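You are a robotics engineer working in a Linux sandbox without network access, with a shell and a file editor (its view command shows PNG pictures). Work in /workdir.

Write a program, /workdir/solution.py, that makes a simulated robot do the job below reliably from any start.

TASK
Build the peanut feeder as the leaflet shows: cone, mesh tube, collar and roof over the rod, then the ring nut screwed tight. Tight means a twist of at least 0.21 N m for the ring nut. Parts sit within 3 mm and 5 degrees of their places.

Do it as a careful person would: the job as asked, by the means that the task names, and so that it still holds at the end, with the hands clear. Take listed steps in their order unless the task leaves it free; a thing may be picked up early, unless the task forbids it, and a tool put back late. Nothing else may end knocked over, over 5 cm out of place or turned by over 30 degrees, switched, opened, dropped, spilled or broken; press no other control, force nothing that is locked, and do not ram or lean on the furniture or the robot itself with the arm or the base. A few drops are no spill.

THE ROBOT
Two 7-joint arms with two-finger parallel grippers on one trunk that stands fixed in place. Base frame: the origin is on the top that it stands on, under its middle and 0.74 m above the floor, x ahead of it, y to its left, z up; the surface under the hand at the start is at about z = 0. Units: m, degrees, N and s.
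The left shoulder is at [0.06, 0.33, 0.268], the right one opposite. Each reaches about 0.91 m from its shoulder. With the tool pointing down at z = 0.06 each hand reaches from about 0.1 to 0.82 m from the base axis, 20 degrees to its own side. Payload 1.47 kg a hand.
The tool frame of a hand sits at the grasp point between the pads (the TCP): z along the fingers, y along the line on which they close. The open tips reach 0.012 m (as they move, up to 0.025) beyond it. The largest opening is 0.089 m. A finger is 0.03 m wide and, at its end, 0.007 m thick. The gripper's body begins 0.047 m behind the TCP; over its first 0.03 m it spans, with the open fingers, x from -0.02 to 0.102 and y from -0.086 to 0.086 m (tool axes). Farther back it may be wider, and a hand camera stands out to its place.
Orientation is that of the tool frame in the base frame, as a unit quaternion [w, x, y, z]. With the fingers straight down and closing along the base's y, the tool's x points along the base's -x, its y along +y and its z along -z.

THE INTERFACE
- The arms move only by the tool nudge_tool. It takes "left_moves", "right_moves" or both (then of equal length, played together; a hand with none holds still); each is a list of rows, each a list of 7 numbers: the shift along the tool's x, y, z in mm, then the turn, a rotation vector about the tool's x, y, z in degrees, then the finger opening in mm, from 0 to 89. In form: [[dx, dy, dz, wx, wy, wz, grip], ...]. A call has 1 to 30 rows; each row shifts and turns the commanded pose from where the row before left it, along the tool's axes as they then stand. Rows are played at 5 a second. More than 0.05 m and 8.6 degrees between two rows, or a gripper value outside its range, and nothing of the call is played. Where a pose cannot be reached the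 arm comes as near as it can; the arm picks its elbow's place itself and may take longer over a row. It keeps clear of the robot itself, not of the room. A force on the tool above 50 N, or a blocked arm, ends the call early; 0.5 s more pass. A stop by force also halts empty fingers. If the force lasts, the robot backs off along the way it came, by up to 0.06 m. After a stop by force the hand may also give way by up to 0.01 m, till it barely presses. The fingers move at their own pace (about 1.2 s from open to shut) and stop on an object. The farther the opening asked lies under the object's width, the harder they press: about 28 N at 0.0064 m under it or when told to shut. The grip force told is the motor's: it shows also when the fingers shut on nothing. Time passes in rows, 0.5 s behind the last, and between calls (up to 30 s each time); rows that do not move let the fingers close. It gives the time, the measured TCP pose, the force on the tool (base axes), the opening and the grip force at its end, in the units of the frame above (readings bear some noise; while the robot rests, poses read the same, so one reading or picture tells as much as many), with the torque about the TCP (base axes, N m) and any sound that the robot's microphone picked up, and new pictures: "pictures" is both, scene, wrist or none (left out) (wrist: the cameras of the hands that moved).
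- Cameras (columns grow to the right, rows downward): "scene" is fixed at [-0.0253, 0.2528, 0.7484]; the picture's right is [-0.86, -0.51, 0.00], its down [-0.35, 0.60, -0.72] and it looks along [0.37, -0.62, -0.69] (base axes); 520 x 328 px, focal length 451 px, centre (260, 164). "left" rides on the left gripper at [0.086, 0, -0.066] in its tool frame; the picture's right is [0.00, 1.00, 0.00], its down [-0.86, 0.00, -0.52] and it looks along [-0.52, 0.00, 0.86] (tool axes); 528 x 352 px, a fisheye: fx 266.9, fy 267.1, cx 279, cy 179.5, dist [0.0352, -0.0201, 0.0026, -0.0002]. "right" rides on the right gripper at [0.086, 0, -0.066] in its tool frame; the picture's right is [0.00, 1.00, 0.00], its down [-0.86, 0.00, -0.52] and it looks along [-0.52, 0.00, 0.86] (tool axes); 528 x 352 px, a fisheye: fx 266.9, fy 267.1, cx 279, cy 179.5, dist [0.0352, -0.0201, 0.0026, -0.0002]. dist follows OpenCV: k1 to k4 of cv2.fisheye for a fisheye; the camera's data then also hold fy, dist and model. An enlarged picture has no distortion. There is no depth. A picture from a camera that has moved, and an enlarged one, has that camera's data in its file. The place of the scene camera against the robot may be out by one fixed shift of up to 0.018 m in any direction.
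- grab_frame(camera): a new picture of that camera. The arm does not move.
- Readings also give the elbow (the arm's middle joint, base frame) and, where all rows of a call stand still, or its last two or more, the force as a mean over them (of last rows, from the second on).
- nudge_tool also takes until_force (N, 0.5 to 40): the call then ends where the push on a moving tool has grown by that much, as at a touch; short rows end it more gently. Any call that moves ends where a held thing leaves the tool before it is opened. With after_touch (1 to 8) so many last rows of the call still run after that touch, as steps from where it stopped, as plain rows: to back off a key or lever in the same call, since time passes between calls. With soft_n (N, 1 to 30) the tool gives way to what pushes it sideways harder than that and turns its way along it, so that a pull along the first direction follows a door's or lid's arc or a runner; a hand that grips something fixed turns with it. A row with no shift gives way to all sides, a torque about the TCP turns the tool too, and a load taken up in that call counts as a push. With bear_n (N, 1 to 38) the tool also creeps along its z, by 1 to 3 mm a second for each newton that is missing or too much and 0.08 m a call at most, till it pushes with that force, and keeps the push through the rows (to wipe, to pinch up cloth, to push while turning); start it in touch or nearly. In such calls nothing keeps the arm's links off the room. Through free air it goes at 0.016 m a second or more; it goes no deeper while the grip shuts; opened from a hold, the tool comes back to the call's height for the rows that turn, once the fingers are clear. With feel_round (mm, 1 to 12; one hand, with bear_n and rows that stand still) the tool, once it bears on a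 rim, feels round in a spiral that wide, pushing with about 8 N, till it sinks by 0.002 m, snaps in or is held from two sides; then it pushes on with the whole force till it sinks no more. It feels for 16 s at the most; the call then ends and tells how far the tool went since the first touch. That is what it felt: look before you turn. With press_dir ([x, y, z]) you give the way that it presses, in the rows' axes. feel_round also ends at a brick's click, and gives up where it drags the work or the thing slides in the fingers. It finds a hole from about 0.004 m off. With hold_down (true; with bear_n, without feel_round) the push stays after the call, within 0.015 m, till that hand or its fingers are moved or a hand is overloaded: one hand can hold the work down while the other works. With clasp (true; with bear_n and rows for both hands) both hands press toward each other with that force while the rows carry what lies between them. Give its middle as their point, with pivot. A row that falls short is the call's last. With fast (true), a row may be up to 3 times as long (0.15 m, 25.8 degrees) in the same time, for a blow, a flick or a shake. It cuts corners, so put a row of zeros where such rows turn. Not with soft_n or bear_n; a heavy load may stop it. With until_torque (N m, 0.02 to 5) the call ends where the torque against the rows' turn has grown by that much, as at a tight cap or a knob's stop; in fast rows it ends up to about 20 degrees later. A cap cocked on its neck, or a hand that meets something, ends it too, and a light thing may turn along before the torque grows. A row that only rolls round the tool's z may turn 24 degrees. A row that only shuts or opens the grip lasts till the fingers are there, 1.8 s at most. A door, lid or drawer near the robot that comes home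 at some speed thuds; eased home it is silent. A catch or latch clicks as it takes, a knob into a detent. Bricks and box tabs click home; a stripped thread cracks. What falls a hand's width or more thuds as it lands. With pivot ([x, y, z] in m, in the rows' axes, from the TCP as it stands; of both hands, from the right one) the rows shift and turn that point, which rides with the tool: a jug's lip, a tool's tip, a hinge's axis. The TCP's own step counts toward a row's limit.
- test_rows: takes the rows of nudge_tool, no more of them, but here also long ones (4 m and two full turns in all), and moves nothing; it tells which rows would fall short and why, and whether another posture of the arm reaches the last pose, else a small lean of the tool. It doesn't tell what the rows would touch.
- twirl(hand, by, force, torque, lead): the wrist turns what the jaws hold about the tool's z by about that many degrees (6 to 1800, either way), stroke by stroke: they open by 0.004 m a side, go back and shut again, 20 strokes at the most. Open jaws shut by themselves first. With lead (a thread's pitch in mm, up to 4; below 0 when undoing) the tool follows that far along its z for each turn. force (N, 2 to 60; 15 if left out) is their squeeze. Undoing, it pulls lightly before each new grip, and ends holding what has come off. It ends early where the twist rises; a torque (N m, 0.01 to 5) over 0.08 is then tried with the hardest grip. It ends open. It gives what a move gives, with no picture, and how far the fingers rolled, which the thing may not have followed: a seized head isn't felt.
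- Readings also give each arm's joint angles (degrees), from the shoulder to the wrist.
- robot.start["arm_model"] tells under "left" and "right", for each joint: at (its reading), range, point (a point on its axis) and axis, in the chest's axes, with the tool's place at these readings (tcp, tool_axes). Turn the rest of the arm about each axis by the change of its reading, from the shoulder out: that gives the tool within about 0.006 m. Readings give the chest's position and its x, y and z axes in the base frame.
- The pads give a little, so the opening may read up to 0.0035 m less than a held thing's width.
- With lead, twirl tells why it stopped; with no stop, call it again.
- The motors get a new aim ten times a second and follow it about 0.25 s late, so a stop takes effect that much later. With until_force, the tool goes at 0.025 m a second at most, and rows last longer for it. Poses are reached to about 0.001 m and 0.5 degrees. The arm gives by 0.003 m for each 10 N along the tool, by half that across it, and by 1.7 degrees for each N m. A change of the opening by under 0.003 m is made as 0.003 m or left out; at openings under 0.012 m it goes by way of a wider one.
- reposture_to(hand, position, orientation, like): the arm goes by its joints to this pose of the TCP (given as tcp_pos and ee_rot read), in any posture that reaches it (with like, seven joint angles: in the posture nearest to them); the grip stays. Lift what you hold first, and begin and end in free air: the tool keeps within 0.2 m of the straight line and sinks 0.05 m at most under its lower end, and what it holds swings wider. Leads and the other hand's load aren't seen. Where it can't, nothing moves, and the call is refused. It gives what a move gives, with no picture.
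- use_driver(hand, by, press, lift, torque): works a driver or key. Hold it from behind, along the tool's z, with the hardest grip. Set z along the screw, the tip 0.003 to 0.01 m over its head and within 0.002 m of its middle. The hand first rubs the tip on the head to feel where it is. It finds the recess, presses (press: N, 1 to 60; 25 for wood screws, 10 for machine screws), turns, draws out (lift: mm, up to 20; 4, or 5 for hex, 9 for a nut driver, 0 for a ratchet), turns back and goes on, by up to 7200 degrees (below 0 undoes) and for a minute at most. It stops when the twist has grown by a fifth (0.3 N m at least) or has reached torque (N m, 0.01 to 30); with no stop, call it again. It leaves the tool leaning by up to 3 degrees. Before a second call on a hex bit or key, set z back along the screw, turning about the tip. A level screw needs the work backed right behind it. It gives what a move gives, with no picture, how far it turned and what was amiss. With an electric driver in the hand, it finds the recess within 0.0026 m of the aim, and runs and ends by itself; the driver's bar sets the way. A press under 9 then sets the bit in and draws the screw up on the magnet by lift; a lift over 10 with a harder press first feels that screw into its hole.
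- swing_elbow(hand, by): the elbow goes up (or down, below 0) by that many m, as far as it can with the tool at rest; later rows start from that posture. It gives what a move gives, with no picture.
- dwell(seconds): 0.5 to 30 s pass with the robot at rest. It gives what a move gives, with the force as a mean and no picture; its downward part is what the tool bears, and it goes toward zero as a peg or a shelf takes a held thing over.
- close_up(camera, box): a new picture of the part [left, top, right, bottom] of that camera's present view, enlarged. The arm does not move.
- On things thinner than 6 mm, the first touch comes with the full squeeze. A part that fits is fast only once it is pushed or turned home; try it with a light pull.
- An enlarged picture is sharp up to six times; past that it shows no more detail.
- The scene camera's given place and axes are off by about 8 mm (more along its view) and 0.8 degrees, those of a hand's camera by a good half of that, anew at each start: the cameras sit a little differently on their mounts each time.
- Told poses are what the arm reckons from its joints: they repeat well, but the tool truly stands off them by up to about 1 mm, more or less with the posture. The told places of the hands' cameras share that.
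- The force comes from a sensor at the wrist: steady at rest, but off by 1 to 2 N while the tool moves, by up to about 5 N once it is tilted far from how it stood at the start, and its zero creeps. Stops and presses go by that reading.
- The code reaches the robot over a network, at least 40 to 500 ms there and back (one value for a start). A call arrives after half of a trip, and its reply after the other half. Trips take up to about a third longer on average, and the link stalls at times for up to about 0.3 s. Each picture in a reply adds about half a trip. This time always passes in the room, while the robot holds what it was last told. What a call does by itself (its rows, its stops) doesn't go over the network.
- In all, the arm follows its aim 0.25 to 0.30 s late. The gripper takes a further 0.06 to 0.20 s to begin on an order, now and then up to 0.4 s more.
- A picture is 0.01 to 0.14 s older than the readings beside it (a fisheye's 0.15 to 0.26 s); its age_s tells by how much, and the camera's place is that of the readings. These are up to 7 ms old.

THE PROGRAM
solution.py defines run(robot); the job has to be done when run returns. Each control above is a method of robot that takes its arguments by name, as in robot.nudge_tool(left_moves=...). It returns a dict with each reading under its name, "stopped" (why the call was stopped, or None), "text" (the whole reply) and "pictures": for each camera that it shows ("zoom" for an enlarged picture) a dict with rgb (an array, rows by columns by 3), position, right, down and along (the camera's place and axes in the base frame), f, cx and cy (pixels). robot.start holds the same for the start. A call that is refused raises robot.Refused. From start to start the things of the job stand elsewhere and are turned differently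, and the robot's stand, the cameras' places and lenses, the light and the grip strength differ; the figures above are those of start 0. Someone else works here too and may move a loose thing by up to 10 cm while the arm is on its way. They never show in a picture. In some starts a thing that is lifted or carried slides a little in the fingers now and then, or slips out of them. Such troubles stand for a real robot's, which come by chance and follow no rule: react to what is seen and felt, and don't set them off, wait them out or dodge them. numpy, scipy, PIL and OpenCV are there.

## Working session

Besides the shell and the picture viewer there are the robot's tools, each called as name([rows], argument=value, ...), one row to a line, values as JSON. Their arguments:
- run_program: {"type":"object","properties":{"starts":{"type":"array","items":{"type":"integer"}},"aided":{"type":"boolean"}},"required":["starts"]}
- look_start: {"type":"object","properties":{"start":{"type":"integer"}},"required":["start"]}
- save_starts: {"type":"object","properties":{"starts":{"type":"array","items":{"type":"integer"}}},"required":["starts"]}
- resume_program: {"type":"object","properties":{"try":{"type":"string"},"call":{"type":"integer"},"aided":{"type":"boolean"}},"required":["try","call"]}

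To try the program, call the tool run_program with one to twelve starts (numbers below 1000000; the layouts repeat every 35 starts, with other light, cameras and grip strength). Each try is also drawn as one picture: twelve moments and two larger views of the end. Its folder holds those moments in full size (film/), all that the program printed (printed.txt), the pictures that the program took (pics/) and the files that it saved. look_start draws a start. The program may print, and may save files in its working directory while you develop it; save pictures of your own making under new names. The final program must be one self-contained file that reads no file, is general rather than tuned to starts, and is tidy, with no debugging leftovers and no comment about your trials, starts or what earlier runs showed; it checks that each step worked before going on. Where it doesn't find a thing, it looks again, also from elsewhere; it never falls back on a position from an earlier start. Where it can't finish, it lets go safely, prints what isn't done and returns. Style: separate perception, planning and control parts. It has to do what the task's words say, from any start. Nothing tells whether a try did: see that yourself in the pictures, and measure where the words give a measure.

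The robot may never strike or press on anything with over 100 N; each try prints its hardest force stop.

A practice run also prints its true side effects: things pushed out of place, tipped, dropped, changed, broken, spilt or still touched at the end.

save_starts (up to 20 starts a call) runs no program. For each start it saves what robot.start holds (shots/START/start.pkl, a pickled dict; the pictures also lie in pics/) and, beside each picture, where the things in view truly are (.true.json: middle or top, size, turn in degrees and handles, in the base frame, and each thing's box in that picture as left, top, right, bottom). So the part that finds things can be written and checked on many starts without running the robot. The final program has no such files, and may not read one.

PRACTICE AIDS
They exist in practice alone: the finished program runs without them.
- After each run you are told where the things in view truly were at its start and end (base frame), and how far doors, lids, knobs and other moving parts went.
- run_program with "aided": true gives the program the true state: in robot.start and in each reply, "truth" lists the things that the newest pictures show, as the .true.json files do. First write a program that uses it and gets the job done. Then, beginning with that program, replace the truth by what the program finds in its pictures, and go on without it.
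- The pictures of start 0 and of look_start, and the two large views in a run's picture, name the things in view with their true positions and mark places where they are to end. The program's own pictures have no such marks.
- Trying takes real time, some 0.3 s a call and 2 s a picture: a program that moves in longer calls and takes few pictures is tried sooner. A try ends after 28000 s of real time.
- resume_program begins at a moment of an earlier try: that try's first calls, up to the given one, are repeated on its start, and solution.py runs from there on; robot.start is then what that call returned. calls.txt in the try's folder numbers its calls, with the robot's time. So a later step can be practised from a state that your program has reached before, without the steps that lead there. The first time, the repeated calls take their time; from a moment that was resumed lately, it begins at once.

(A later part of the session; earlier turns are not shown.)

```bash
cd /workdir && cat src/00_head.py src/10_shapes.py src/15_parts.py src/17_gripper.py
```

```text
"""Build the peanut feeder: cone, mesh tube, collar and roof over the rod, then the ring nut.

The right arm does the work and sees with its own camera; the left arm is parked.
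Lengths are in metres and angles in degrees unless a name says otherwise.
"""
import itertools
from dataclasses import dataclass, field

import cv2
import numpy as np
from scipy.spatial.transform import Rotation

UP = np.array([0.0, 0.0, 1.0])
FISHEYE_FIELD = 1.05


class Trouble(Exception):
    """A step did not work; its caller may look again and retry."""


class NoWay(Trouble):
    """The arm has no safe way to any of the poses asked."""


class Lost(Trouble):
    """A thing is not at the place where it was taken to be."""


class GiveUp(Exception):
    """The job cannot be finished."""


# ----------------------------------------------------------------------------------------------
# Geometry
# ----------------------------------------------------------------------------------------------

def unit(v):
    return v / (np.linalg.norm(v, axis=-1, keepdims=True) + 1e-12)


def wrap(angle, half=180.0):
    return (angle + half) % (2 * half) - half


def heading(angle):
    return np.array([np.cos(np.radians(angle)), np.sin(np.radians(angle)), 0.0])


def bearing(v):
    return np.degrees(np.arctan2(v[..., 1], v[..., 0]))


def turn(vector):
    """Rotation matrix of a rotation vector in degrees."""
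    return Rotation.from_rotvec(vector, degrees=True).as_matrix()


def angle_between(a, b):
    return np.degrees(np.arctan2(np.linalg.norm(np.cross(a, b)), np.dot(a, b)))


def ramp(x, low, high):
    """0 at `low`, 1 at `high`, linear between."""
    return np.clip((x - low) / (high - low), 0.0, 1.0)


def circle(radius, axis, count):
    """Points round the origin, about an axis that is square to x."""
    a = np.linspace(0, 2 * np.pi, count, endpoint=False)
    return radius * (np.outer(np.cos(a), [1, 0, 0]) + np.outer(np.sin(a), np.cross(axis, [1, 0, 0])))


@dataclass
class Frame:
    """A rigid placement: origin and axes."""
    p: np.ndarray
    R: np.ndarray = field(default_factory=lambda: np.eye(3))

    def __matmul__(self, other):
        return Frame(self.outer(other.p), self.R @ other.R)

    def inverse(self):
        return Frame(-self.p @ self.R, self.R.T)

    def outer(self, points):
        return np.asarray(points) @ self.R.T + self.p

    def inner(self, points):
        return (np.asarray(points) - self.p) @ self.R

    def shifted(self, shift):
        return Frame(self.p + shift, self.R)

    @property
    def tilt(self):
        return angle_between(self.R[:, 2], UP)

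    @property
    def on_end(self):
        return abs(self.R[2, 2]) > 0.9


# ----------------------------------------------------------------------------------------------
# The parts' shapes
# ----------------------------------------------------------------------------------------------

class Shape:
    """A body of revolution about z with its foot at z = 0, plus rings of round wire.

    `profile` lists (radius, height) from the foot up; a ring is (middle, axis, radius, wire radius).
    `bore` is the radius of the hole in its top. All these are given in millimetres.
    `rests` lists the tilts at which the body can lie on a table, the usual one first.
    """
    GOOD_MATCH = 0.4

    def __init__(self, name, material, profile, rings=(), bore=0, rests=(0,)):
        self.name, self.material, self.bore, self.rests = name, material, bore / 1000, rests
        self.profile = np.array(profile, float) / 1000
        self.rings = [(np.array(c) / 1000, np.array(a, float), r / 1000, w / 1000) for c, a, r, w in rings]
        self.radius = max([self.profile[:, 0].max()] + [r + w for _, _, r, w in self.rings])
        self.height = max([self.profile[-1, 1]]
                          + [c[2] + w + r * (1 - a[2]) for c, a, r, w in self.rings])
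        self.middle = self.height / 2 * UP
        self.reach = np.hypot(self.radius, self.height / 2)

    def skin(self, margin=0.0, count=24):
        """Points on the body's rims and wires, moved outward by `margin`."""
        points = [circle(r + margin, UP, count) + (z + margin * (2 * z / self.height - 1)) * UP for r, z in self.profile]
        for middle, axis, radius, wire in self.rings:
            thick = max(wire + margin, 0)
            points += [circle(radius + thick * out, axis, count) + middle + thick * along * axis
                       for out, along in ((1, 0), (0, 1), (0, -1))]
        return np.vstack(points)

    def lying(self, tilt, yaw, roll=0):
        """The body's place when it rests on the table with its middle above the origin."""
        R = turn(yaw * UP) @ turn([tilt, 0, 0]) @ turn(roll * UP)
        return Frame(-(R @ self.middle) * [1, 1, 0] - (self.skin() @ R[2]).min() * UP, R)

    def distance(self, points):
        """Distance of points from the body, 0 inside."""
        rz = np.stack([np.hypot(points[..., 0], points[..., 1]), points[..., 2]], axis=-1)
        r, z = self.profile.T
        corners = np.vstack([[0, z[0]], self.profile, [0, z[-1]]])
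        d = np.full(points.shape[:-1], np.inf)
        for a, b in zip(corners, corners[1:]):
            t = np.clip((rz - a) @ (b - a) / ((b - a) @ (b - a)), 0, 1)
            d = np.minimum(d, np.linalg.norm(rz - a - t[..., None] * (b - a), axis=-1))
        d[rz[..., 0] < np.interp(rz[..., 1], z, r, left=0, right=0)] = 0
        for middle, axis, radius, wire in self.rings:
            along = (points - middle) @ axis
            across = np.linalg.norm(points - middle - along[..., None] * axis, axis=-1)
            d = np.minimum(d, np.maximum(np.hypot(across - radius, along) - wire, 0))
        return d

    def hides(self, eye, points, beyond=-0.002):
        """Whether the lines of sight from `eye` to `points`, made longer by `beyond`, meet the body."""
        rays = unit(points - eye)
        t = rays @ (self.middle - eye) - self.reach
        end = np.minimum(t + 2 * self.reach, np.linalg.norm(points - eye, axis=-1) + beyond)
        met = np.zeros(len(points), bool)
        going = (np.linalg.norm(np.cross(rays, self.middle - eye), axis=-1) < self.reach) & (t < end)
        for _ in range(80):
            i = np.flatnonzero(going)
            if not len(i):
                break
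            d = self.distance(eye + rays[i] * t[i, None])
            met[i] = d < 5e-5
            t[i] += np.maximum(d, 2e-4)
            going[i] = ~met[i] & (t[i] < end[i])
        return met

    def rims(self):
        return [*self.profile, (self.bore, self.height)]

    def shows(self, eye, points):
        """Whether points on the body's edges can be seen from `eye`."""
        return ~self.hides(eye, points, beyond=-0.0004)

    def outline(self, eye):
        """Points of the edges seen from `eye`, the outward direction at each, and which are on the silhouette."""
        spacing = max(self.radius / 14, 0.001)
        points, tangents = [], []
        for r, z in self.rims():
            rim = circle(r, UP, int(2 * np.pi * r / spacing))
            points.append(rim + z * UP)
            tangents.append(np.cross(UP, rim))
        for (r0, z0), (r1, z1) in zip(self.profile, self.profile[1:]):
            cosine = (r0 + (r1 - r0) / (z1 - z0 + 1e-9) * (eye[2] - z0)) / (np.hypot(*eye[:2]) + 1e-9)
            if z1 > z0 and abs(cosine) < 1:
                for side in (-1, 1):
                    spoke = heading(bearing(eye) + side * np.degrees(np.arccos(cosine)))
                    a, b = r0 * spoke + z0 * UP, r1 * spoke + z1 * UP
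                    line = np.linspace(a, b, int(np.linalg.norm(b - a) / spacing) + 3)[1:-1]
                    points.append(line)
                    tangents.append(np.tile(b - a, (len(line), 1)))
        for middle, axis, radius, wire in self.rings:
            core = circle(radius, axis, int(2 * np.pi * radius / spacing))
            tangent = np.cross(axis, core)
            across = unit(np.cross(tangent, core + middle - eye))
            points += [core + middle + wire * across, core + middle - wire * across]
            tangents += [tangent, tangent]
        points = np.vstack(points)
        across = unit(np.cross(np.vstack(tangents), points - eye))
        ahead = self.hides(eye, points + 2e-4 * across, beyond=1.0)
        behind = self.hides(eye, points - 2e-4 * across, beyond=1.0)
        outer = ahead != behind
        seen = outer | self.shows(eye, points)
        return points[seen], np.where(ahead[:, None], -across, across)[seen], outer[seen]


class Handle:
    """Where the fingers can take a part: between two heights on its axis, where it is `width` wide (in mm).

    They close on a "round" piece, on a ring's "rim" or "faces", or on both sides of a thin "shell".
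    """

    def __init__(self, low, high, width, kind="round"):
        self.span, self.width, self.kind = np.array([low, high]) / 1000, width / 1000, kind

    def closing(self, place):
        """The line along which the fingers have to close, or None if any level one will do."""
        if self.kind in ("rim", "faces"):
            return place.R[:, int(self.kind == "faces")]
        if place.on_end:
            return None
        across = unit(np.cross(UP, place.R[:, 2]))
        return np.cross(across, UP) if self.kind == "shell" else across


class Part(Shape):
    """A shape that goes over the rod, till its foot is at the height `seat`.

    It goes there held by one of its `handles`, best with the hand leaning by `lean`.
    The `spare` handles serve to move or turn it when it lies badly.
    """

    def __init__(self, *shape, seat, lean, handles, spare=(), **more):
        super().__init__(*shape, **more)
        self.seat, self.lean, self.handles, self.spare = seat / 1000, lean, list(handles), list(spare)
        self.hold = self.handles[0].span.mean()


class Mesh(Part):
    """A tube that can be seen through, but for a solid band at each end."""
    BAND, GOOD_MATCH = 0.007, 0.3

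    def rims(self):
        return itertools.product((self.bore, self.radius), (0, self.BAND, self.height - self.BAND, self.height))

    def shows(self, eye, points):
        spokes, view = points * [1, 1, 0], eye - points
        outside = np.linalg.norm(spokes, axis=1) > (self.bore + self.radius) / 2
        upper = (points[:, 2] + 0.001) % (self.height - self.BAND) > self.BAND / 2
        return (outside == (np.sum(view * spokes, axis=1) > 0)) | (upper == (view[:, 2] > 0))


DISH = Shape("dish", "green", [(46, 0), (54, 14.7)], [((0, 0, 12), (0, 0, 1), 70, 2)])
ROD = Shape("rod", "steel", [(3, 0), (3, 157), (2, 158)])
CONE = Part("cone", "yellow", [(23, 0), (23, 2), (9, 18), (9, 33)], bore=3.5, rests=(0, 113, 180),
            seat=4, lean=35, handles=[Handle(21, 33, 18)], spare=[Handle(0, 2, 46)])
TUBE = Mesh("mesh tube", "steel", [(27.4, 0), (27.4, 55), (27.4, 110)], bore=25.4, rests=(0, 90),
            seat=4, lean=20, handles=[Handle(94, 110, 56)])
COLLAR = Part("collar", "black", [(23, 0), (25, 8), (29, 8), (29, 12), (9, 12), (9, 24)], bore=3.5,
              rests=(0, 90, 147, 180), seat=106, lean=10, handles=[Handle(14, 24, 18)], spare=[Handle(8, 12, 58)])
ROOF = Part("roof", "green", [(56, 0), (56, 1.8), (12, 20), (12, 36)], bore=3.5, rests=(0, 142, 180),
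            seat=114, lean=5, handles=[Handle(22, 36, 24)], spare=[Handle(0, 2, 2.5, "shell")])
NUT = Part("ring nut", "brass", [(9, 0), (9, 12)], [((0, 0, 23.5), (0, 1, 0), 12.25, 2.75)], rests=(104, 0),
           seat=154, lean=15, handles=[Handle(23, 24, 30, "rim"), Handle(22, 36, 5.5, "faces")])
PARTS = (CONE, TUBE, COLLAR, ROOF, NUT)

RING_THICKNESS, RING_WIDTH = 0.0055, 0.03
THREAD_PITCH = 0.001
THREAD_LENGTH = 0.004


# ----------------------------------------------------------------------------------------------
# The gripper's shape, in tool axes
# ----------------------------------------------------------------------------------------------

PAD_HALF_WIDTH = 0.015
PAD_SPHERES = 18


def finger_reach(opening):
    """How far the fingertips stand beyond the grasp point; the fingers swing on an arc."""
    return np.interp(opening, [0.0, 0.018, 0.032, 0.042, 0.056, 0.075, 0.089],
                     [0.0245, 0.025, 0.0246, 0.0237, 0.0214, 0.0168, 0.012])


def fingertips(opening):
    """The corners of the fingers' ends."""
    return np.array(list(itertools.product((-PAD_HALF_WIDTH, PAD_HALF_WIDTH), (-opening / 2, opening / 2), [finger_reach(opening)])))


def hand_spheres(opening):
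    """Spheres (x, y, z, radius) in tool axes that cover the hand; the pads come first."""
    half, tip = opening / 2, finger_reach(opening)
    pads = [(x, side * (half + 0.004), tip - back, 0.004)
            for side in (-1, 1) for x in (-0.011, 0.0, 0.011) for back in (0.004, 0.02, 0.036)]
    links = [(0, side * (half + out), z, r) for side in (-1, 1)
             for out, z, r in ((0.014, tip - 0.042, 0.014), (0.028, -0.05, 0.018))]
    body = [(0, y, -0.068, 0.022) for y in (-0.032, 0, 0.032)]
    body += [(0, -0.018, -0.095, 0.036), (0, 0.018, -0.095, 0.036), (0, 0, -0.13, 0.042),
             (-0.044, 0, -0.095, 0.02), (-0.044, 0, -0.115, 0.02),
             (0.092, 0, -0.087, 0.022), (0.068, 0, -0.112, 0.02)]
    return np.array(pads + links + body)


def finger_boxes(opening, margin):
    """Point clouds of the boxes that cover the fingers."""
    half, tip = opening / 2, finger_reach(opening)
    for side, (wide, thick, back, front) in itertools.product(
            (-1, 1), ((0.015, 0.0075, -0.045, 0.0), (0.015, 0.014, -0.06, -0.015), (0.019, 0.04, -0.075, -0.036))):
        yield np.array(list(itertools.product(
            np.linspace(-wide - margin, wide + margin, 3),
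            side * np.linspace(half - margin, half + thick + margin, 3),
            np.linspace(tip + back, tip + front + margin, 4))))
```

```bash
cd /workdir && cat src/70_hand.py src/75_eyes.py src/77_scout.py
```

```text
# ----------------------------------------------------------------------------------------------
# Control
# ----------------------------------------------------------------------------------------------

IDLE_OPENING = 0.014
PRESS = 25.0
TIGHT_TWIST = 0.32


class Hand:
    """One arm's readings and moves."""

    def __init__(self, robot, side, arm):
        self.robot, self.side, self.arm = robot, side, arm
        self.pose = np.array([0, 0, 0, -180.0 if side == "right" else 180.0, 0, 0])
        self.note(robot.start)
        self.asked_opening = min(self.opening, 0.089)
        self.held = None

    @property
    def load(self):
        return self.held or Load(self.asked_opening)

    def note(self, reply):
        def read(name):
            return np.array(reply[f"{self.side}_{name}"], float)

        self.reply = reply
        self.frame = Frame(read("tcp_pos"), Rotation.from_quat(np.roll(read("ee_rot"), -1)).as_matrix())
        yaw = self.pose[3] + wrap(bearing(self.frame.R[:, 1]) + 90 - self.pose[3])
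        self.pose = np.array([*self.frame.p, yaw, *lean_and_bank(self.frame.R[2])])
        self.q = np.radians(read("joint angles"))
        self.force, self.torque = read("contact_force"), read("ft_torque")
        self.opening = float(read("grip_width"))
        return reply["stopped"]

    def rows(self, poses):
        rows, last = [], self.frame
        for frame in map(tool_frame, poses):
            step = last.inverse() @ frame
            spin = Rotation.from_matrix(step.R).as_rotvec(degrees=True)
            rows.append([*(1000 * step.p).tolist(), *spin.tolist(), 1000 * float(self.asked_opening)])
            last = frame
        return rows

    def send(self, rows, **options):
        return self.note(self.robot.nudge_tool(**{f"{self.side}_moves": rows}, **options))

    def can_follow(self, poses):
        """Whether the robot itself finds these poses in reach, one after the other."""
        return "fall short" not in self.robot.test_rows(**{f"{self.side}_moves": self.rows(poses)})["text"]

    def follow(self, poses, **options):
        """Go through the poses; returns why the arm stopped early, or None."""
        for first in range(0, len(poses), 30):
            some = poses[first:first + 30]
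            rows = self.rows(some)
            self.pose[3] = some[len(some) // 2][3]
            stopped = self.send(rows, **options)
            if stopped:
                return stopped
        return None

    def steps(self, corners, shift=0.035, spin=7.0):
        """Poses from here through the corners, swinging round the arm's foot."""
        poses = [self.pose]
        for corner in corners:
            fine = self.arm.between(poses[-1], corner, np.linspace(0, 1, 21)[:, None])
            change = np.abs(np.diff(fine, axis=0)).max(axis=0) * 20
            count = int(max(np.linalg.norm(change[:3]) / shift, np.linalg.norm(change[3:]) / spin)) + 1
            poses += list(self.arm.between(poses[-1], corner, np.arange(1, count + 1)[:, None] / count))
        return poses[1:]

    def line(self, pose, shift=0.03, **options):
        """Go straight to a pose nearby."""
        change = pose - self.pose
        change[3] = wrap(change[3])
        count = int(max(np.linalg.norm(change[:3]) / shift, np.linalg.norm(change[3:]) / 7.0)) + 1
        return self.follow(np.linspace(self.pose, self.pose + change, count + 1)[1:], **options)

    def is_at(self, pose, within=0.004):
        return np.linalg.norm((pose - self.pose)[:3]) < within and np.abs(wrap((pose - self.pose)[3:])).max() < 2

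    def roll(self, angle, step, shift=(0, 0, 0), **options):
        """Turn about the fingers' direction, clockwise seen from behind."""
        count = max(int(np.ceil(abs(angle) / step)), 2)
        rows = np.tile([0, 0, 0, 0, 0, angle / count, 1000 * self.asked_opening], (count, 1))
        rows[0, :3] = 1000 * np.asarray(shift) @ self.frame.R
        return self.send(rows.tolist(), **options)

    def go_by_joints(self, postures):
        """Go through postures in short hops; returns why the arm did not, or None."""
        for first, last in zip([self.q, *postures], postures):
            for q in np.linspace(first, last, int(np.abs(last - first).max() / 0.4) + 2)[1:]:
                frame = self.arm.tool_at(q)
                try:
                    stopped = self.note(self.robot.reposture_to(
                        hand=self.side, position=frame.p.tolist(), like=np.degrees(q).tolist(),
                        orientation=np.roll(Rotation.from_matrix(frame.R).as_quat(), 1).tolist()))
                except self.robot.Refused as refusal:
                    stopped = str(refusal)
                if stopped:
                    return stopped
        return None

    def set_fingers(self, opening):
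        self.asked_opening = opening
        self.send([[0.0] * 6 + [1000 * float(opening)]])


class Eyes:
    """The hand's camera: takes pictures and keeps the correction of its mount."""

    def __init__(self, robot, hand):
        self.robot, self.hand = robot, hand
        data = robot.start["pictures"][hand.side]
        self.wood = wood_colour(data["rgb"])
        self.mount = Frame(np.zeros(3))
        self.certainty = np.diag(np.repeat([0.006, np.radians(0.8)], 3) ** -2.0)
        self.first = self.develop(data)
        self.told_in_hand = hand.frame.inverse() @ self.first.told

    def develop(self, data):
        picture = Picture(data, self.mount, self.wood)
        margin = 0.0006 + 2 * np.sqrt(np.linalg.inv(self.certainty).diagonal()[:3].max())
        for box in finger_boxes(self.hand.opening, min(margin, 0.007)):
            picture.cover(self.hand.frame.outer(box))
        return picture

    @property
    def in_hand(self):
        return self.told_in_hand @ self.mount

    def picture(self):
        return self.develop(self.robot.grab_frame(camera=self.hand.side)["pictures"][self.hand.side])

    def close_up(self, bodies, margin):
        """An enlarged picture that takes in the bodies, given as (shape, place)."""
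        lens = self.first.lens
        points = np.vstack([place.outer(shape.skin(margin)) for shape, place in bodies])
        uv = np.clip(lens.project((self.hand.frame @ self.in_hand).inner(points)), 0, lens.size)
        size = np.clip(np.ptp(uv, axis=0).max(), 60, lens.size.min())
        corner = np.clip((uv.min(axis=0) + uv.max(axis=0) - size) / 2, 0, lens.size - size)
        reply = self.robot.close_up(camera=self.hand.side, box=[int(v) for v in (*corner, *(corner + size))])
        return self.develop(reply["pictures"]["zoom"])

    def fit(self, things, pictures, reach, obstacles=(), shifts=()):
        return Fit(things, pictures, self.mount, self.certainty, obstacles).run(reach, shifts)


class Scout:
    """Keeps the room's record of the parts up to date, from where the hand stands."""

    def __init__(self, eyes, room):
        self.eyes, self.hand, self.room = eyes, eyes.hand, room
        self.close_ups = {}

    def held(self):
        load = self.hand.held
        return [(load.shape, self.hand.frame @ load.seat)] if load else []

    def standing(self, shape, place, doubt):
        """A thing on the table, free to slide and turn, and to tip if it may have fallen."""
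        if shape in self.room.upset:
            return Thing([(shape, -shape.height / 2)], place @ Frame(shape.middle), (doubt, doubt, 0.001, 4, 4, 12))
        turns = (1, 1, 15) if shape is NUT else (0.3, 0.3, 0.01)
        place = Frame(place.p * [1, 1, 0]) if shape is DISH else place
        return Thing(self.room.layers(shape), place, (doubt, doubt, 0.0007, *turns),
                     measured=(DISH, ROD, ROOF) if shape is DISH else None)

    def confirm(self, shape, place, doubt=0.006, anyhow=False):
        """Measure a thing in a close-up, if it is about at `place`, turned as there or `anyhow`."""
        picture = self.eyes.close_up(self.standing(shape, place, doubt).bodies(), doubt + (0.016 if anyhow else 0.004))
        places = tumbled(picture, shape, place.outer(shape.middle)) if anyhow else [place]
        others = self.room.bodies(without=shape) + self.held()
        thing = max((self.standing(shape, place, doubt) for place in places),
                    key=lambda guess: self.eyes.fit([guess], [picture], doubt, others).score)
        place = thing.bodies()[0][1]
        found = thing.matches and (shape is not TUBE or shows_mesh(picture, place))
        if found:
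            self.room.places[shape], self.close_ups[shape] = place, picture
        return found

    def check(self, shape, doubt=0.006):
        """Measure a thing whose place is known again, and return that."""
        place, upset = self.room.places[shape], shape in self.room.upset
        if not (self.confirm(shape, place, doubt) or upset and self.confirm(shape, place, doubt, anyhow=True)):
            self.room.lose(shape)
            raise Lost(f"the {shape.name} is not where it was")
        return self.room.places[shape]

    def look(self):
        """Take a picture, and find in it the parts that are missing or have been moved."""
        picture = self.eyes.picture()
        for shape, place in self.held():
            picture.cover(place.outer(shape.skin(0.002)))
        away = [shape for shape, _ in self.room.stack[1:] + self.held()]
        for shape in (s for s in (DISH, CONE, COLLAR, ROOF, TUBE, NUT) if s not in away):
            layers, spots = self.room.layers(shape), self.room.spots_for(shape)
            known, upset = self.room.places.get(shape), shape in self.room.upset
            if known:
                if known.outer(shape.middle)[2] > shape.reach + 0.005:
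                    continue
                gaps = np.linalg.norm(spots - known.outer(shape.middle) * [1, 1, 0], axis=1)
                if next(spot(picture, layers, spots[gaps < 0.012], [round(known.tilt)], upset), [0])[0] > 0.3:
                    continue
                spots = spots[(gaps > 0.012) & (gaps < 0.14)]
            for score, place in itertools.islice(spot(picture, layers, spots, shape.rests[:None if upset else 1], upset), 4):
                if score < (0.55 if known and shape is not TUBE else 0.4) or self.confirm(shape, place, anyhow=upset):
                    break
        return picture

    def calibrate(self, pictures, places):
        """Correct the camera's mount from close-ups of the dish from several sides, and its place in each."""
        dish = Thing(self.room.stack, Frame(np.mean(places, axis=0) * [1, 1, 0]), (0.02, 0.02, 0.0003, 0.05, 0.05, 0.01))
        shifts = [dish.place.p - place + picture.camera.p - (picture.told @ self.eyes.mount).p
                  for picture, place in zip(pictures, places)]
        fit = self.eyes.fit([dish], pictures, 0.006, self.room.bodies(without=DISH), shifts)
        if not dish.matches:
            return False
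        self.eyes.mount, self.eyes.certainty = fit.new_mount, fit.new_certainty
        for shape, picture in self.close_ups.items():
            old_camera, place = picture.camera, self.room.places[shape]
            new_camera = picture.told @ self.eyes.mount
            ray = new_camera.R @ old_camera.inner(place.p)
            thing = self.standing(shape, Frame(new_camera.p + ray * (place.p[2] - new_camera.p[2]) / ray[2], place.R), 0.004)
            self.eyes.fit([thing], [picture], 0.003)
            self.room.places[shape] = thing.place
        return True

    def measure_in_hand(self, picture):
        """The held part as a fitted thing; it may have slid or swung between the pads."""
        load, frame = self.hand.held, self.hand.frame
        gripped = frame @ load.seat @ Frame(load.shape.hold * UP)
        sideways = 3 if load.shape is NUT else 1
        for drops, swings in (((0, 0.005, 0.01, 0.015), (-4, 4)), ((0, 0.006), range(-120, 121, 12))):
            guesses = [Thing([(load.shape, -load.shape.hold)], Frame(gripped.p - drop * UP, turn(swing * frame.R[:, 1]) @ gripped.R),
                             (0.003, 0.0005, 0.003, sideways, 4, sideways), frame.R)
                       for drop in drops for swing in swings]
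            best = max(guesses, key=lambda guess: self.eyes.fit([guess], [picture], 0.006).score)
            if best.matches:
                return best
        raise Trouble(f"the {load.shape.name} does not show in the hand as it should")

    def measure_over_rod(self):
        """Measure how the held part sits in the hand, and where the rod is."""
        load = self.hand.held
        picture = self.eyes.close_up(self.held(), 0.035)
        part, feeder = self.measure_in_hand(picture), self.standing(DISH, self.room.places[DISH], 0.002)
        self.eyes.fit([part, feeder], [picture], 0.005)
        load.seat = self.hand.frame.inverse() @ part.bodies()[0][1]
        if feeder.match < 0.25:
            raise Trouble("the rod does not show where it should")
        self.room.places[DISH] = feeder.place

    def measure_on_feeder(self, part, height):
        """The place of a part that should be on the rod, or None if it does not show there."""
        feeder = self.standing(DISH, self.room.places[DISH], 0.004)
        feeder.layers = [layer for layer in feeder.layers if layer[0] is not part]
        seated, loose = [(part, feeder.place @ Frame(height * UP))], self.room.bodies(without=DISH)
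        picture = self.eyes.close_up(seated + feeder.bodies(), 0.008)
        self.eyes.fit([feeder], [picture], 0.006, seated + loose)
        if feeder.matches:
            self.room.places[DISH] = feeder.place
        top = Thing([(part, 0.0)], self.room.places[DISH] @ Frame(height * UP),
                    (0.004, 0.004, 0.0015, 2, 2, 15 if part is NUT else 0.01))
        if part is NUT:
            picture = self.eyes.close_up(top.bodies(), 0.01)
            top.place = best_turned(picture, part, top.place)
        self.eyes.fit([top], [picture], 0.005, feeder.bodies()[1:] + loose)
        return top.place if top.match > 0.3 else None
```

```bash
cd /workdir && cat src/80_moves.py
```

```text
class Mover:
    """The working hand's skills. Each checks its outcome and raises Trouble if that is wrong."""

    def __init__(self, hand, planner, scout):
        self.hand, self.planner, self.scout, self.room = hand, planner, scout, planner.room
        self.grip = None

    def check_hold(self):
        hand = self.hand
        if hand.held and hand.opening < max(hand.held.opening - 0.006, hand.held.opening / 2):
            raise Lost(f"the {self.release().name} slipped out of the fingers")

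    def go(self, pose, **options):
        """A straight move in free air."""
        stopped = self.hand.line(pose, **options)
        self.check_hold()
        if stopped or not self.hand.is_at(pose):
            raise Trouble(f"the hand did not get through ({stopped or 'fell short'})")

    def at_rod(self, point):
        return DISH in self.room.places and np.linalg.norm((point - self.room.places[DISH].p)[:2]) < 0.03

    def rise(self):
        """Leave the table or the feeder upward."""
        hand = self.hand
        missing = self.planner.passing_height(hand.load, hand.pose) - hand.pose[2]
        if missing < 0.005:
            return
        if self.at_rod(hand.frame.outer(hand.held.seat.p if hand.held else [0, 0, 0.02])):
            corners = [raised(hand.pose, missing)]
        else:
            corners = self.planner.way_up(hand.q, hand.pose, hand.load)
        hand.follow(hand.steps(corners, shift=0.02))
        self.check_hold()

    def is_open(self, corners, touching):
        """Whether the arm gets from where it stands through the corners, by the room's record and by its own account."""
        hand = self.hand
        return not len(corners) or (self.planner.is_open(hand.q, [hand.pose, *corners], hand.load, touching)
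                                    and hand.can_follow(corners))

    def travel(self, stretches, costs, touching=()):
        """Go to the beginning of the best stretch that can be reached, and return its number."""
        hand = self.hand
        for _ in range(3):
            self.rise()
            route = self.planner.route(hand.q, hand.pose, stretches, costs, hand.load, touching)
            if route.postures is None:
                stopped = hand.follow(hand.steps(route.corners))
            else:
                stopped = hand.go_by_joints(route.postures)
            self.check_hold()
            if not stopped and hand.is_at(route.stretch[0]):
                hand.pose[3] = route.stretch[0, 3] + wrap(hand.pose[3] - route.stretch[0, 3])
                if self.is_open(route.stretch[1:], touching):
                    return route.number
            self.planner.failed_poses.append(route.stretch[-1])
            costs = costs + distrust(stretches, route.stretch[-1])
        raise Trouble("the arm does not get where it should")

    def view(self, point, yaw, lean, distance, above_axis=20):
        """Put the camera where it sees a point, as nearly in the wished way as there is room for."""
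        self.travel(*viewpoints(self.planner, self.scout.eyes.in_hand, self.hand.load, point, yaw, lean, distance, above_axis))

    def view_feeder(self, yaw, lean):
        self.view(self.room.places[DISH].outer(self.room.stack[-1][1] / 2 * UP), yaw, lean, 0.33)

    def hover_over(self, part):
        """Go above a part, making sure that nothing has been moved meanwhile, and return the grip to use."""
        for _ in range(3):
            grips, stretches, costs = grip_choices(self.planner, part)
            self.rise()
            self.hand.asked_opening = grips[np.argmin(costs)].opening
            number = self.travel(stretches, costs, [part])
            before = dict(self.room.places)
            self.scout.look()
            if all(place is before.get(shape) for shape, place in self.room.places.items()):
                break
        return grips[number]

    def pick(self, part):
        """Take hold of a part. After a failure, it is looked for afresh and the same grip is not soon tried again."""
        hand = self.hand
        try:
            grip = self.hover_over(part)
            self.planner.failed_poses.append(grip.pose(self.room.places[part]))
            hand.asked_opening = grip.opening
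            self.go(drawn_back(self.planner.failed_poses[-1], LAST_STRETCH), until_force=10)
            place = self.scout.check(part)
            pose = grip.pose(place)
            if abs(wrap(pose[3] - hand.pose[3])) > 20 or grip.firmness(place) < 0.15:
                raise Trouble(f"the {part.name} lies otherwise than it seemed")
            self.go(drawn_back(pose, 0.03))
            self.room.upset.add(part)
            self.reach_in(pose, grip.handle.width)
        finally:
            self.room.lose(part)
        hand.set_fingers(0)
        if not grip.caught(hand.opening):
            hand.set_fingers(grip.opening)
            raise Lost(f"the fingers missed the {part.name}")
        self.planner.failed_poses.pop()
        hand.held, self.grip = Load(hand.opening, part, grip.squared(hand.frame.inverse() @ place)), grip

    def reach_in(self, pose, width):
        """Bring the open fingers to a grip's pose; where that is close to the table, feel for the table first."""
        hand = self.hand
        if tool_frame(pose).outer(fingertips(width))[:, 2].min() < 0.002:
            self.go(raised(pose, 0.004), shift=0.005, until_force=8)
            if hand.line(raised(pose, -0.006), shift=0.001, until_force=3):
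                pose = raised(pose, hand.frame.outer(fingertips(hand.opening))[:, 2].min() - 0.0004)
        else:
            self.go(pose, shift=0.005, until_force=8)
        hand.line(pose)

    def lower(self, pose, careful, force):
        """Go straight down, slowly within the `careful` stretch at the end; returns whether it met something."""
        hand, stopped = self.hand, None
        if hand.pose[2] > pose[2] + careful + 0.002:
            stopped = hand.line(raised(pose, careful), shift=0.005, until_force=force)
        stopped = stopped or hand.line(pose, shift=0.0015, until_force=force)
        self.check_hold()
        return bool(stopped)

    def release(self):
        """Open the fingers; returns the part that they held."""
        hand, load = self.hand, self.hand.held
        hand.set_fingers(min(hand.opening + RELEASE, 0.089))
        hand.held = None
        self.room.lose(load.shape, hand.frame @ load.seat)
        return load.shape

    def lay_aside(self):
        """Bring the held part to a clearing, as nearly as it usually rests as the hand can turn it."""
        hand = self.hand
        if isinstance(self.grip, Clamp):
            hand.line(dragging(self.planner, hand.q, hand.pose, hand.held), shift=0.008, until_force=10)
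        else:
            stretches, costs = layings(self.planner, hand.held, self.grip, hand.frame.p)
            self.lower(raised(stretches[self.travel(stretches, costs), 1], -0.008), 0.02, 3)
        self.release()
        self.rise()

    def reaches_rod(self):
        return not self.grip.detour and threadings(self.planner, self.hand.held)[1].min() < DETOUR

    def thread(self):
        """Bring the held part down over the rod, and let go of it on its seat."""
        hand, part = self.hand, self.hand.held.shape
        stretches, costs = threadings(self.planner, hand.held)
        yaw, lean = stretches[np.argmin(costs), 0, 3:5]
        self.view_feeder(*((yaw, lean) if abs(lean) < 55 else (hand.pose[3], 0)))
        self.scout.look()
        self.scout.check(DISH)
        self.travel(*threadings(self.planner, hand.held), [DISH])

        self.go(self.over_rod(ROD.height + 0.03))
        for aside in (0, 0.0015, -0.0015):
            self.scout.measure_over_rod()
            way = [self.over_rod(part.seat + 0.02), self.over_rod(part.seat)]
            if np.abs(way[0] - hand.pose)[4:].max() > 10 or not self.is_open(way, [DISH]):
                raise Trouble(f"the {part.name} has swung round in the fingers")
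            gap = self.lower_to_seat(aside)
            if abs(gap) < (0.002 if part is NUT else 0.003):
                self.release()
                return
            self.go(raised(hand.pose, 0.02))
        raise Trouble(f"the {part.name} stops {1000 * gap:+.1f} mm from its seat")

    def over_rod(self, height, aside=0.0):
        """The pose that holds the part upright with its foot at this height, on the rod's axis or a little aside."""
        hand, top = self.hand, self.room.places[DISH].outer(ROD.height * UP)
        foot = top + (height - ROD.height) * UP + aside * heading(hand.pose[3])
        return pose_with(hand.held.seat.p, foot, hand.pose[3], *hand.held.upright)

    def lower_to_seat(self, aside):
        """Line the held part up with the rod and lower it till it rests; returns how far above its seat that is."""
        hand, part = self.hand, self.hand.held.shape
        start = self.over_rod(min(hand.frame.outer(hand.held.seat.p)[2], ROD.height + 0.006), aside)
        self.go(start)
        hand.line(start)
        force, end = 4 if part is NUT else 7, self.over_rod(part.seat - 0.005, aside)
        tip = self.over_rod(ROD.height - 0.012, aside)
        met = end[2] < tip[2] < start[2] and part is not TUBE and self.lower(tip, 0.02, force)
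        if not met:
            self.lower(end, 0.024 if part is TUBE else 0.013, force)
        return hand.pose[2] - self.over_rod(part.seat)[2]

    def screw(self, ring):
        """Run the nut down in quarter turns and tighten it; returns the twist reached.

        The fingers take its ring by the faces and by the rim in turn; only the faces bear the last twist.
        """
        hand, base = self.hand, self.room.places[DISH].p[2]
        hand.asked_opening = CLEAR_OF_RING
        self.travel(*strokes(self.planner), [DISH])
        last = hand.pose[3] - STROKE
        yaw, snug = last + (bearing(ring.R[:, 0]) - last) % STROKE, False
        feeder, height = Frame(ring.p * [1, 1, 0] + base * UP), ring.p[2] - base
        self.go(screwing_pose(feeder, yaw, height + 0.04))
        for _ in range(int(THREAD_LENGTH / THREAD_PITCH + 3) * 4):
            self.go(screwing_pose(feeder, yaw, height), shift=0.01, until_force=8)
            idle_force, idle_twist = hand.force, hand.torque[2]
            hand.set_fingers(0)
            by_faces = hand.opening < RING_WIDTH / 2
            if abs(hand.opening - (RING_THICKNESS if by_faces else RING_WIDTH)) > 0.003:
                hand.set_fingers(CLEAR_OF_RING)
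                raise Trouble("the fingers missed the nut's ring")
            if not (by_faces and snug):
                stopped = hand.roll(yaw - last, 12, bear_n=5, **({"until_torque": 0.08} if by_faces else {}))
                snug |= bool(stopped) or hand.torque[2] - idle_twist > 0.07
            twist = self.tighten(last, idle_force, idle_twist) if by_faces and snug else 0.0
            hand.set_fingers(CLEAR_OF_RING)
            if twist >= TIGHT_TWIST:
                return twist
            height = max(height - (yaw - hand.pose[3]) / 360 * THREAD_PITCH, NUT.seat - THREAD_LENGTH)
            yaw = hand.pose[3]
            if yaw < last + 10:
                yaw += STROKE
                hand.roll(-STROKE, 23)
        raise Trouble("the nut does not get tight")

    def tighten(self, last_yaw, idle_force, idle_twist):
        """Turn the nut while pressing on it, so that the dish cannot spin along; returns the twist reached.

        The hand gives way sideways, so as not to drag the feeder.
        """
        hand, press, twists, shifts = self.hand, PRESS, [0.0, 0.0], []

        def bear(force, angle=0.0):
            shifts.append(3e-4 * (hand.force - idle_force) * [1, 1, 0])
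            hand.roll(angle, 2, shifts[-1], bear_n=force)

        for force in np.linspace(0, press, 6)[1:]:
            bear(force)
        while min(twists[-2:]) < TIGHT_TWIST and hand.pose[3] > last_yaw - 10 and len(twists) < 30:
            bear(press, 3 if twists[-1] < TIGHT_TWIST else 1)
            twists.append(hand.torque[2] - idle_twist)
            if twists[-1] > 0.15:
                press = min(press + 1.5, 36)
        for force in np.linspace(press, 1, 4)[1:]:
            hand.roll(0, 2, -np.sum(shifts, axis=0) / 3, bear_n=force)
        return min(twists[-2:])
```

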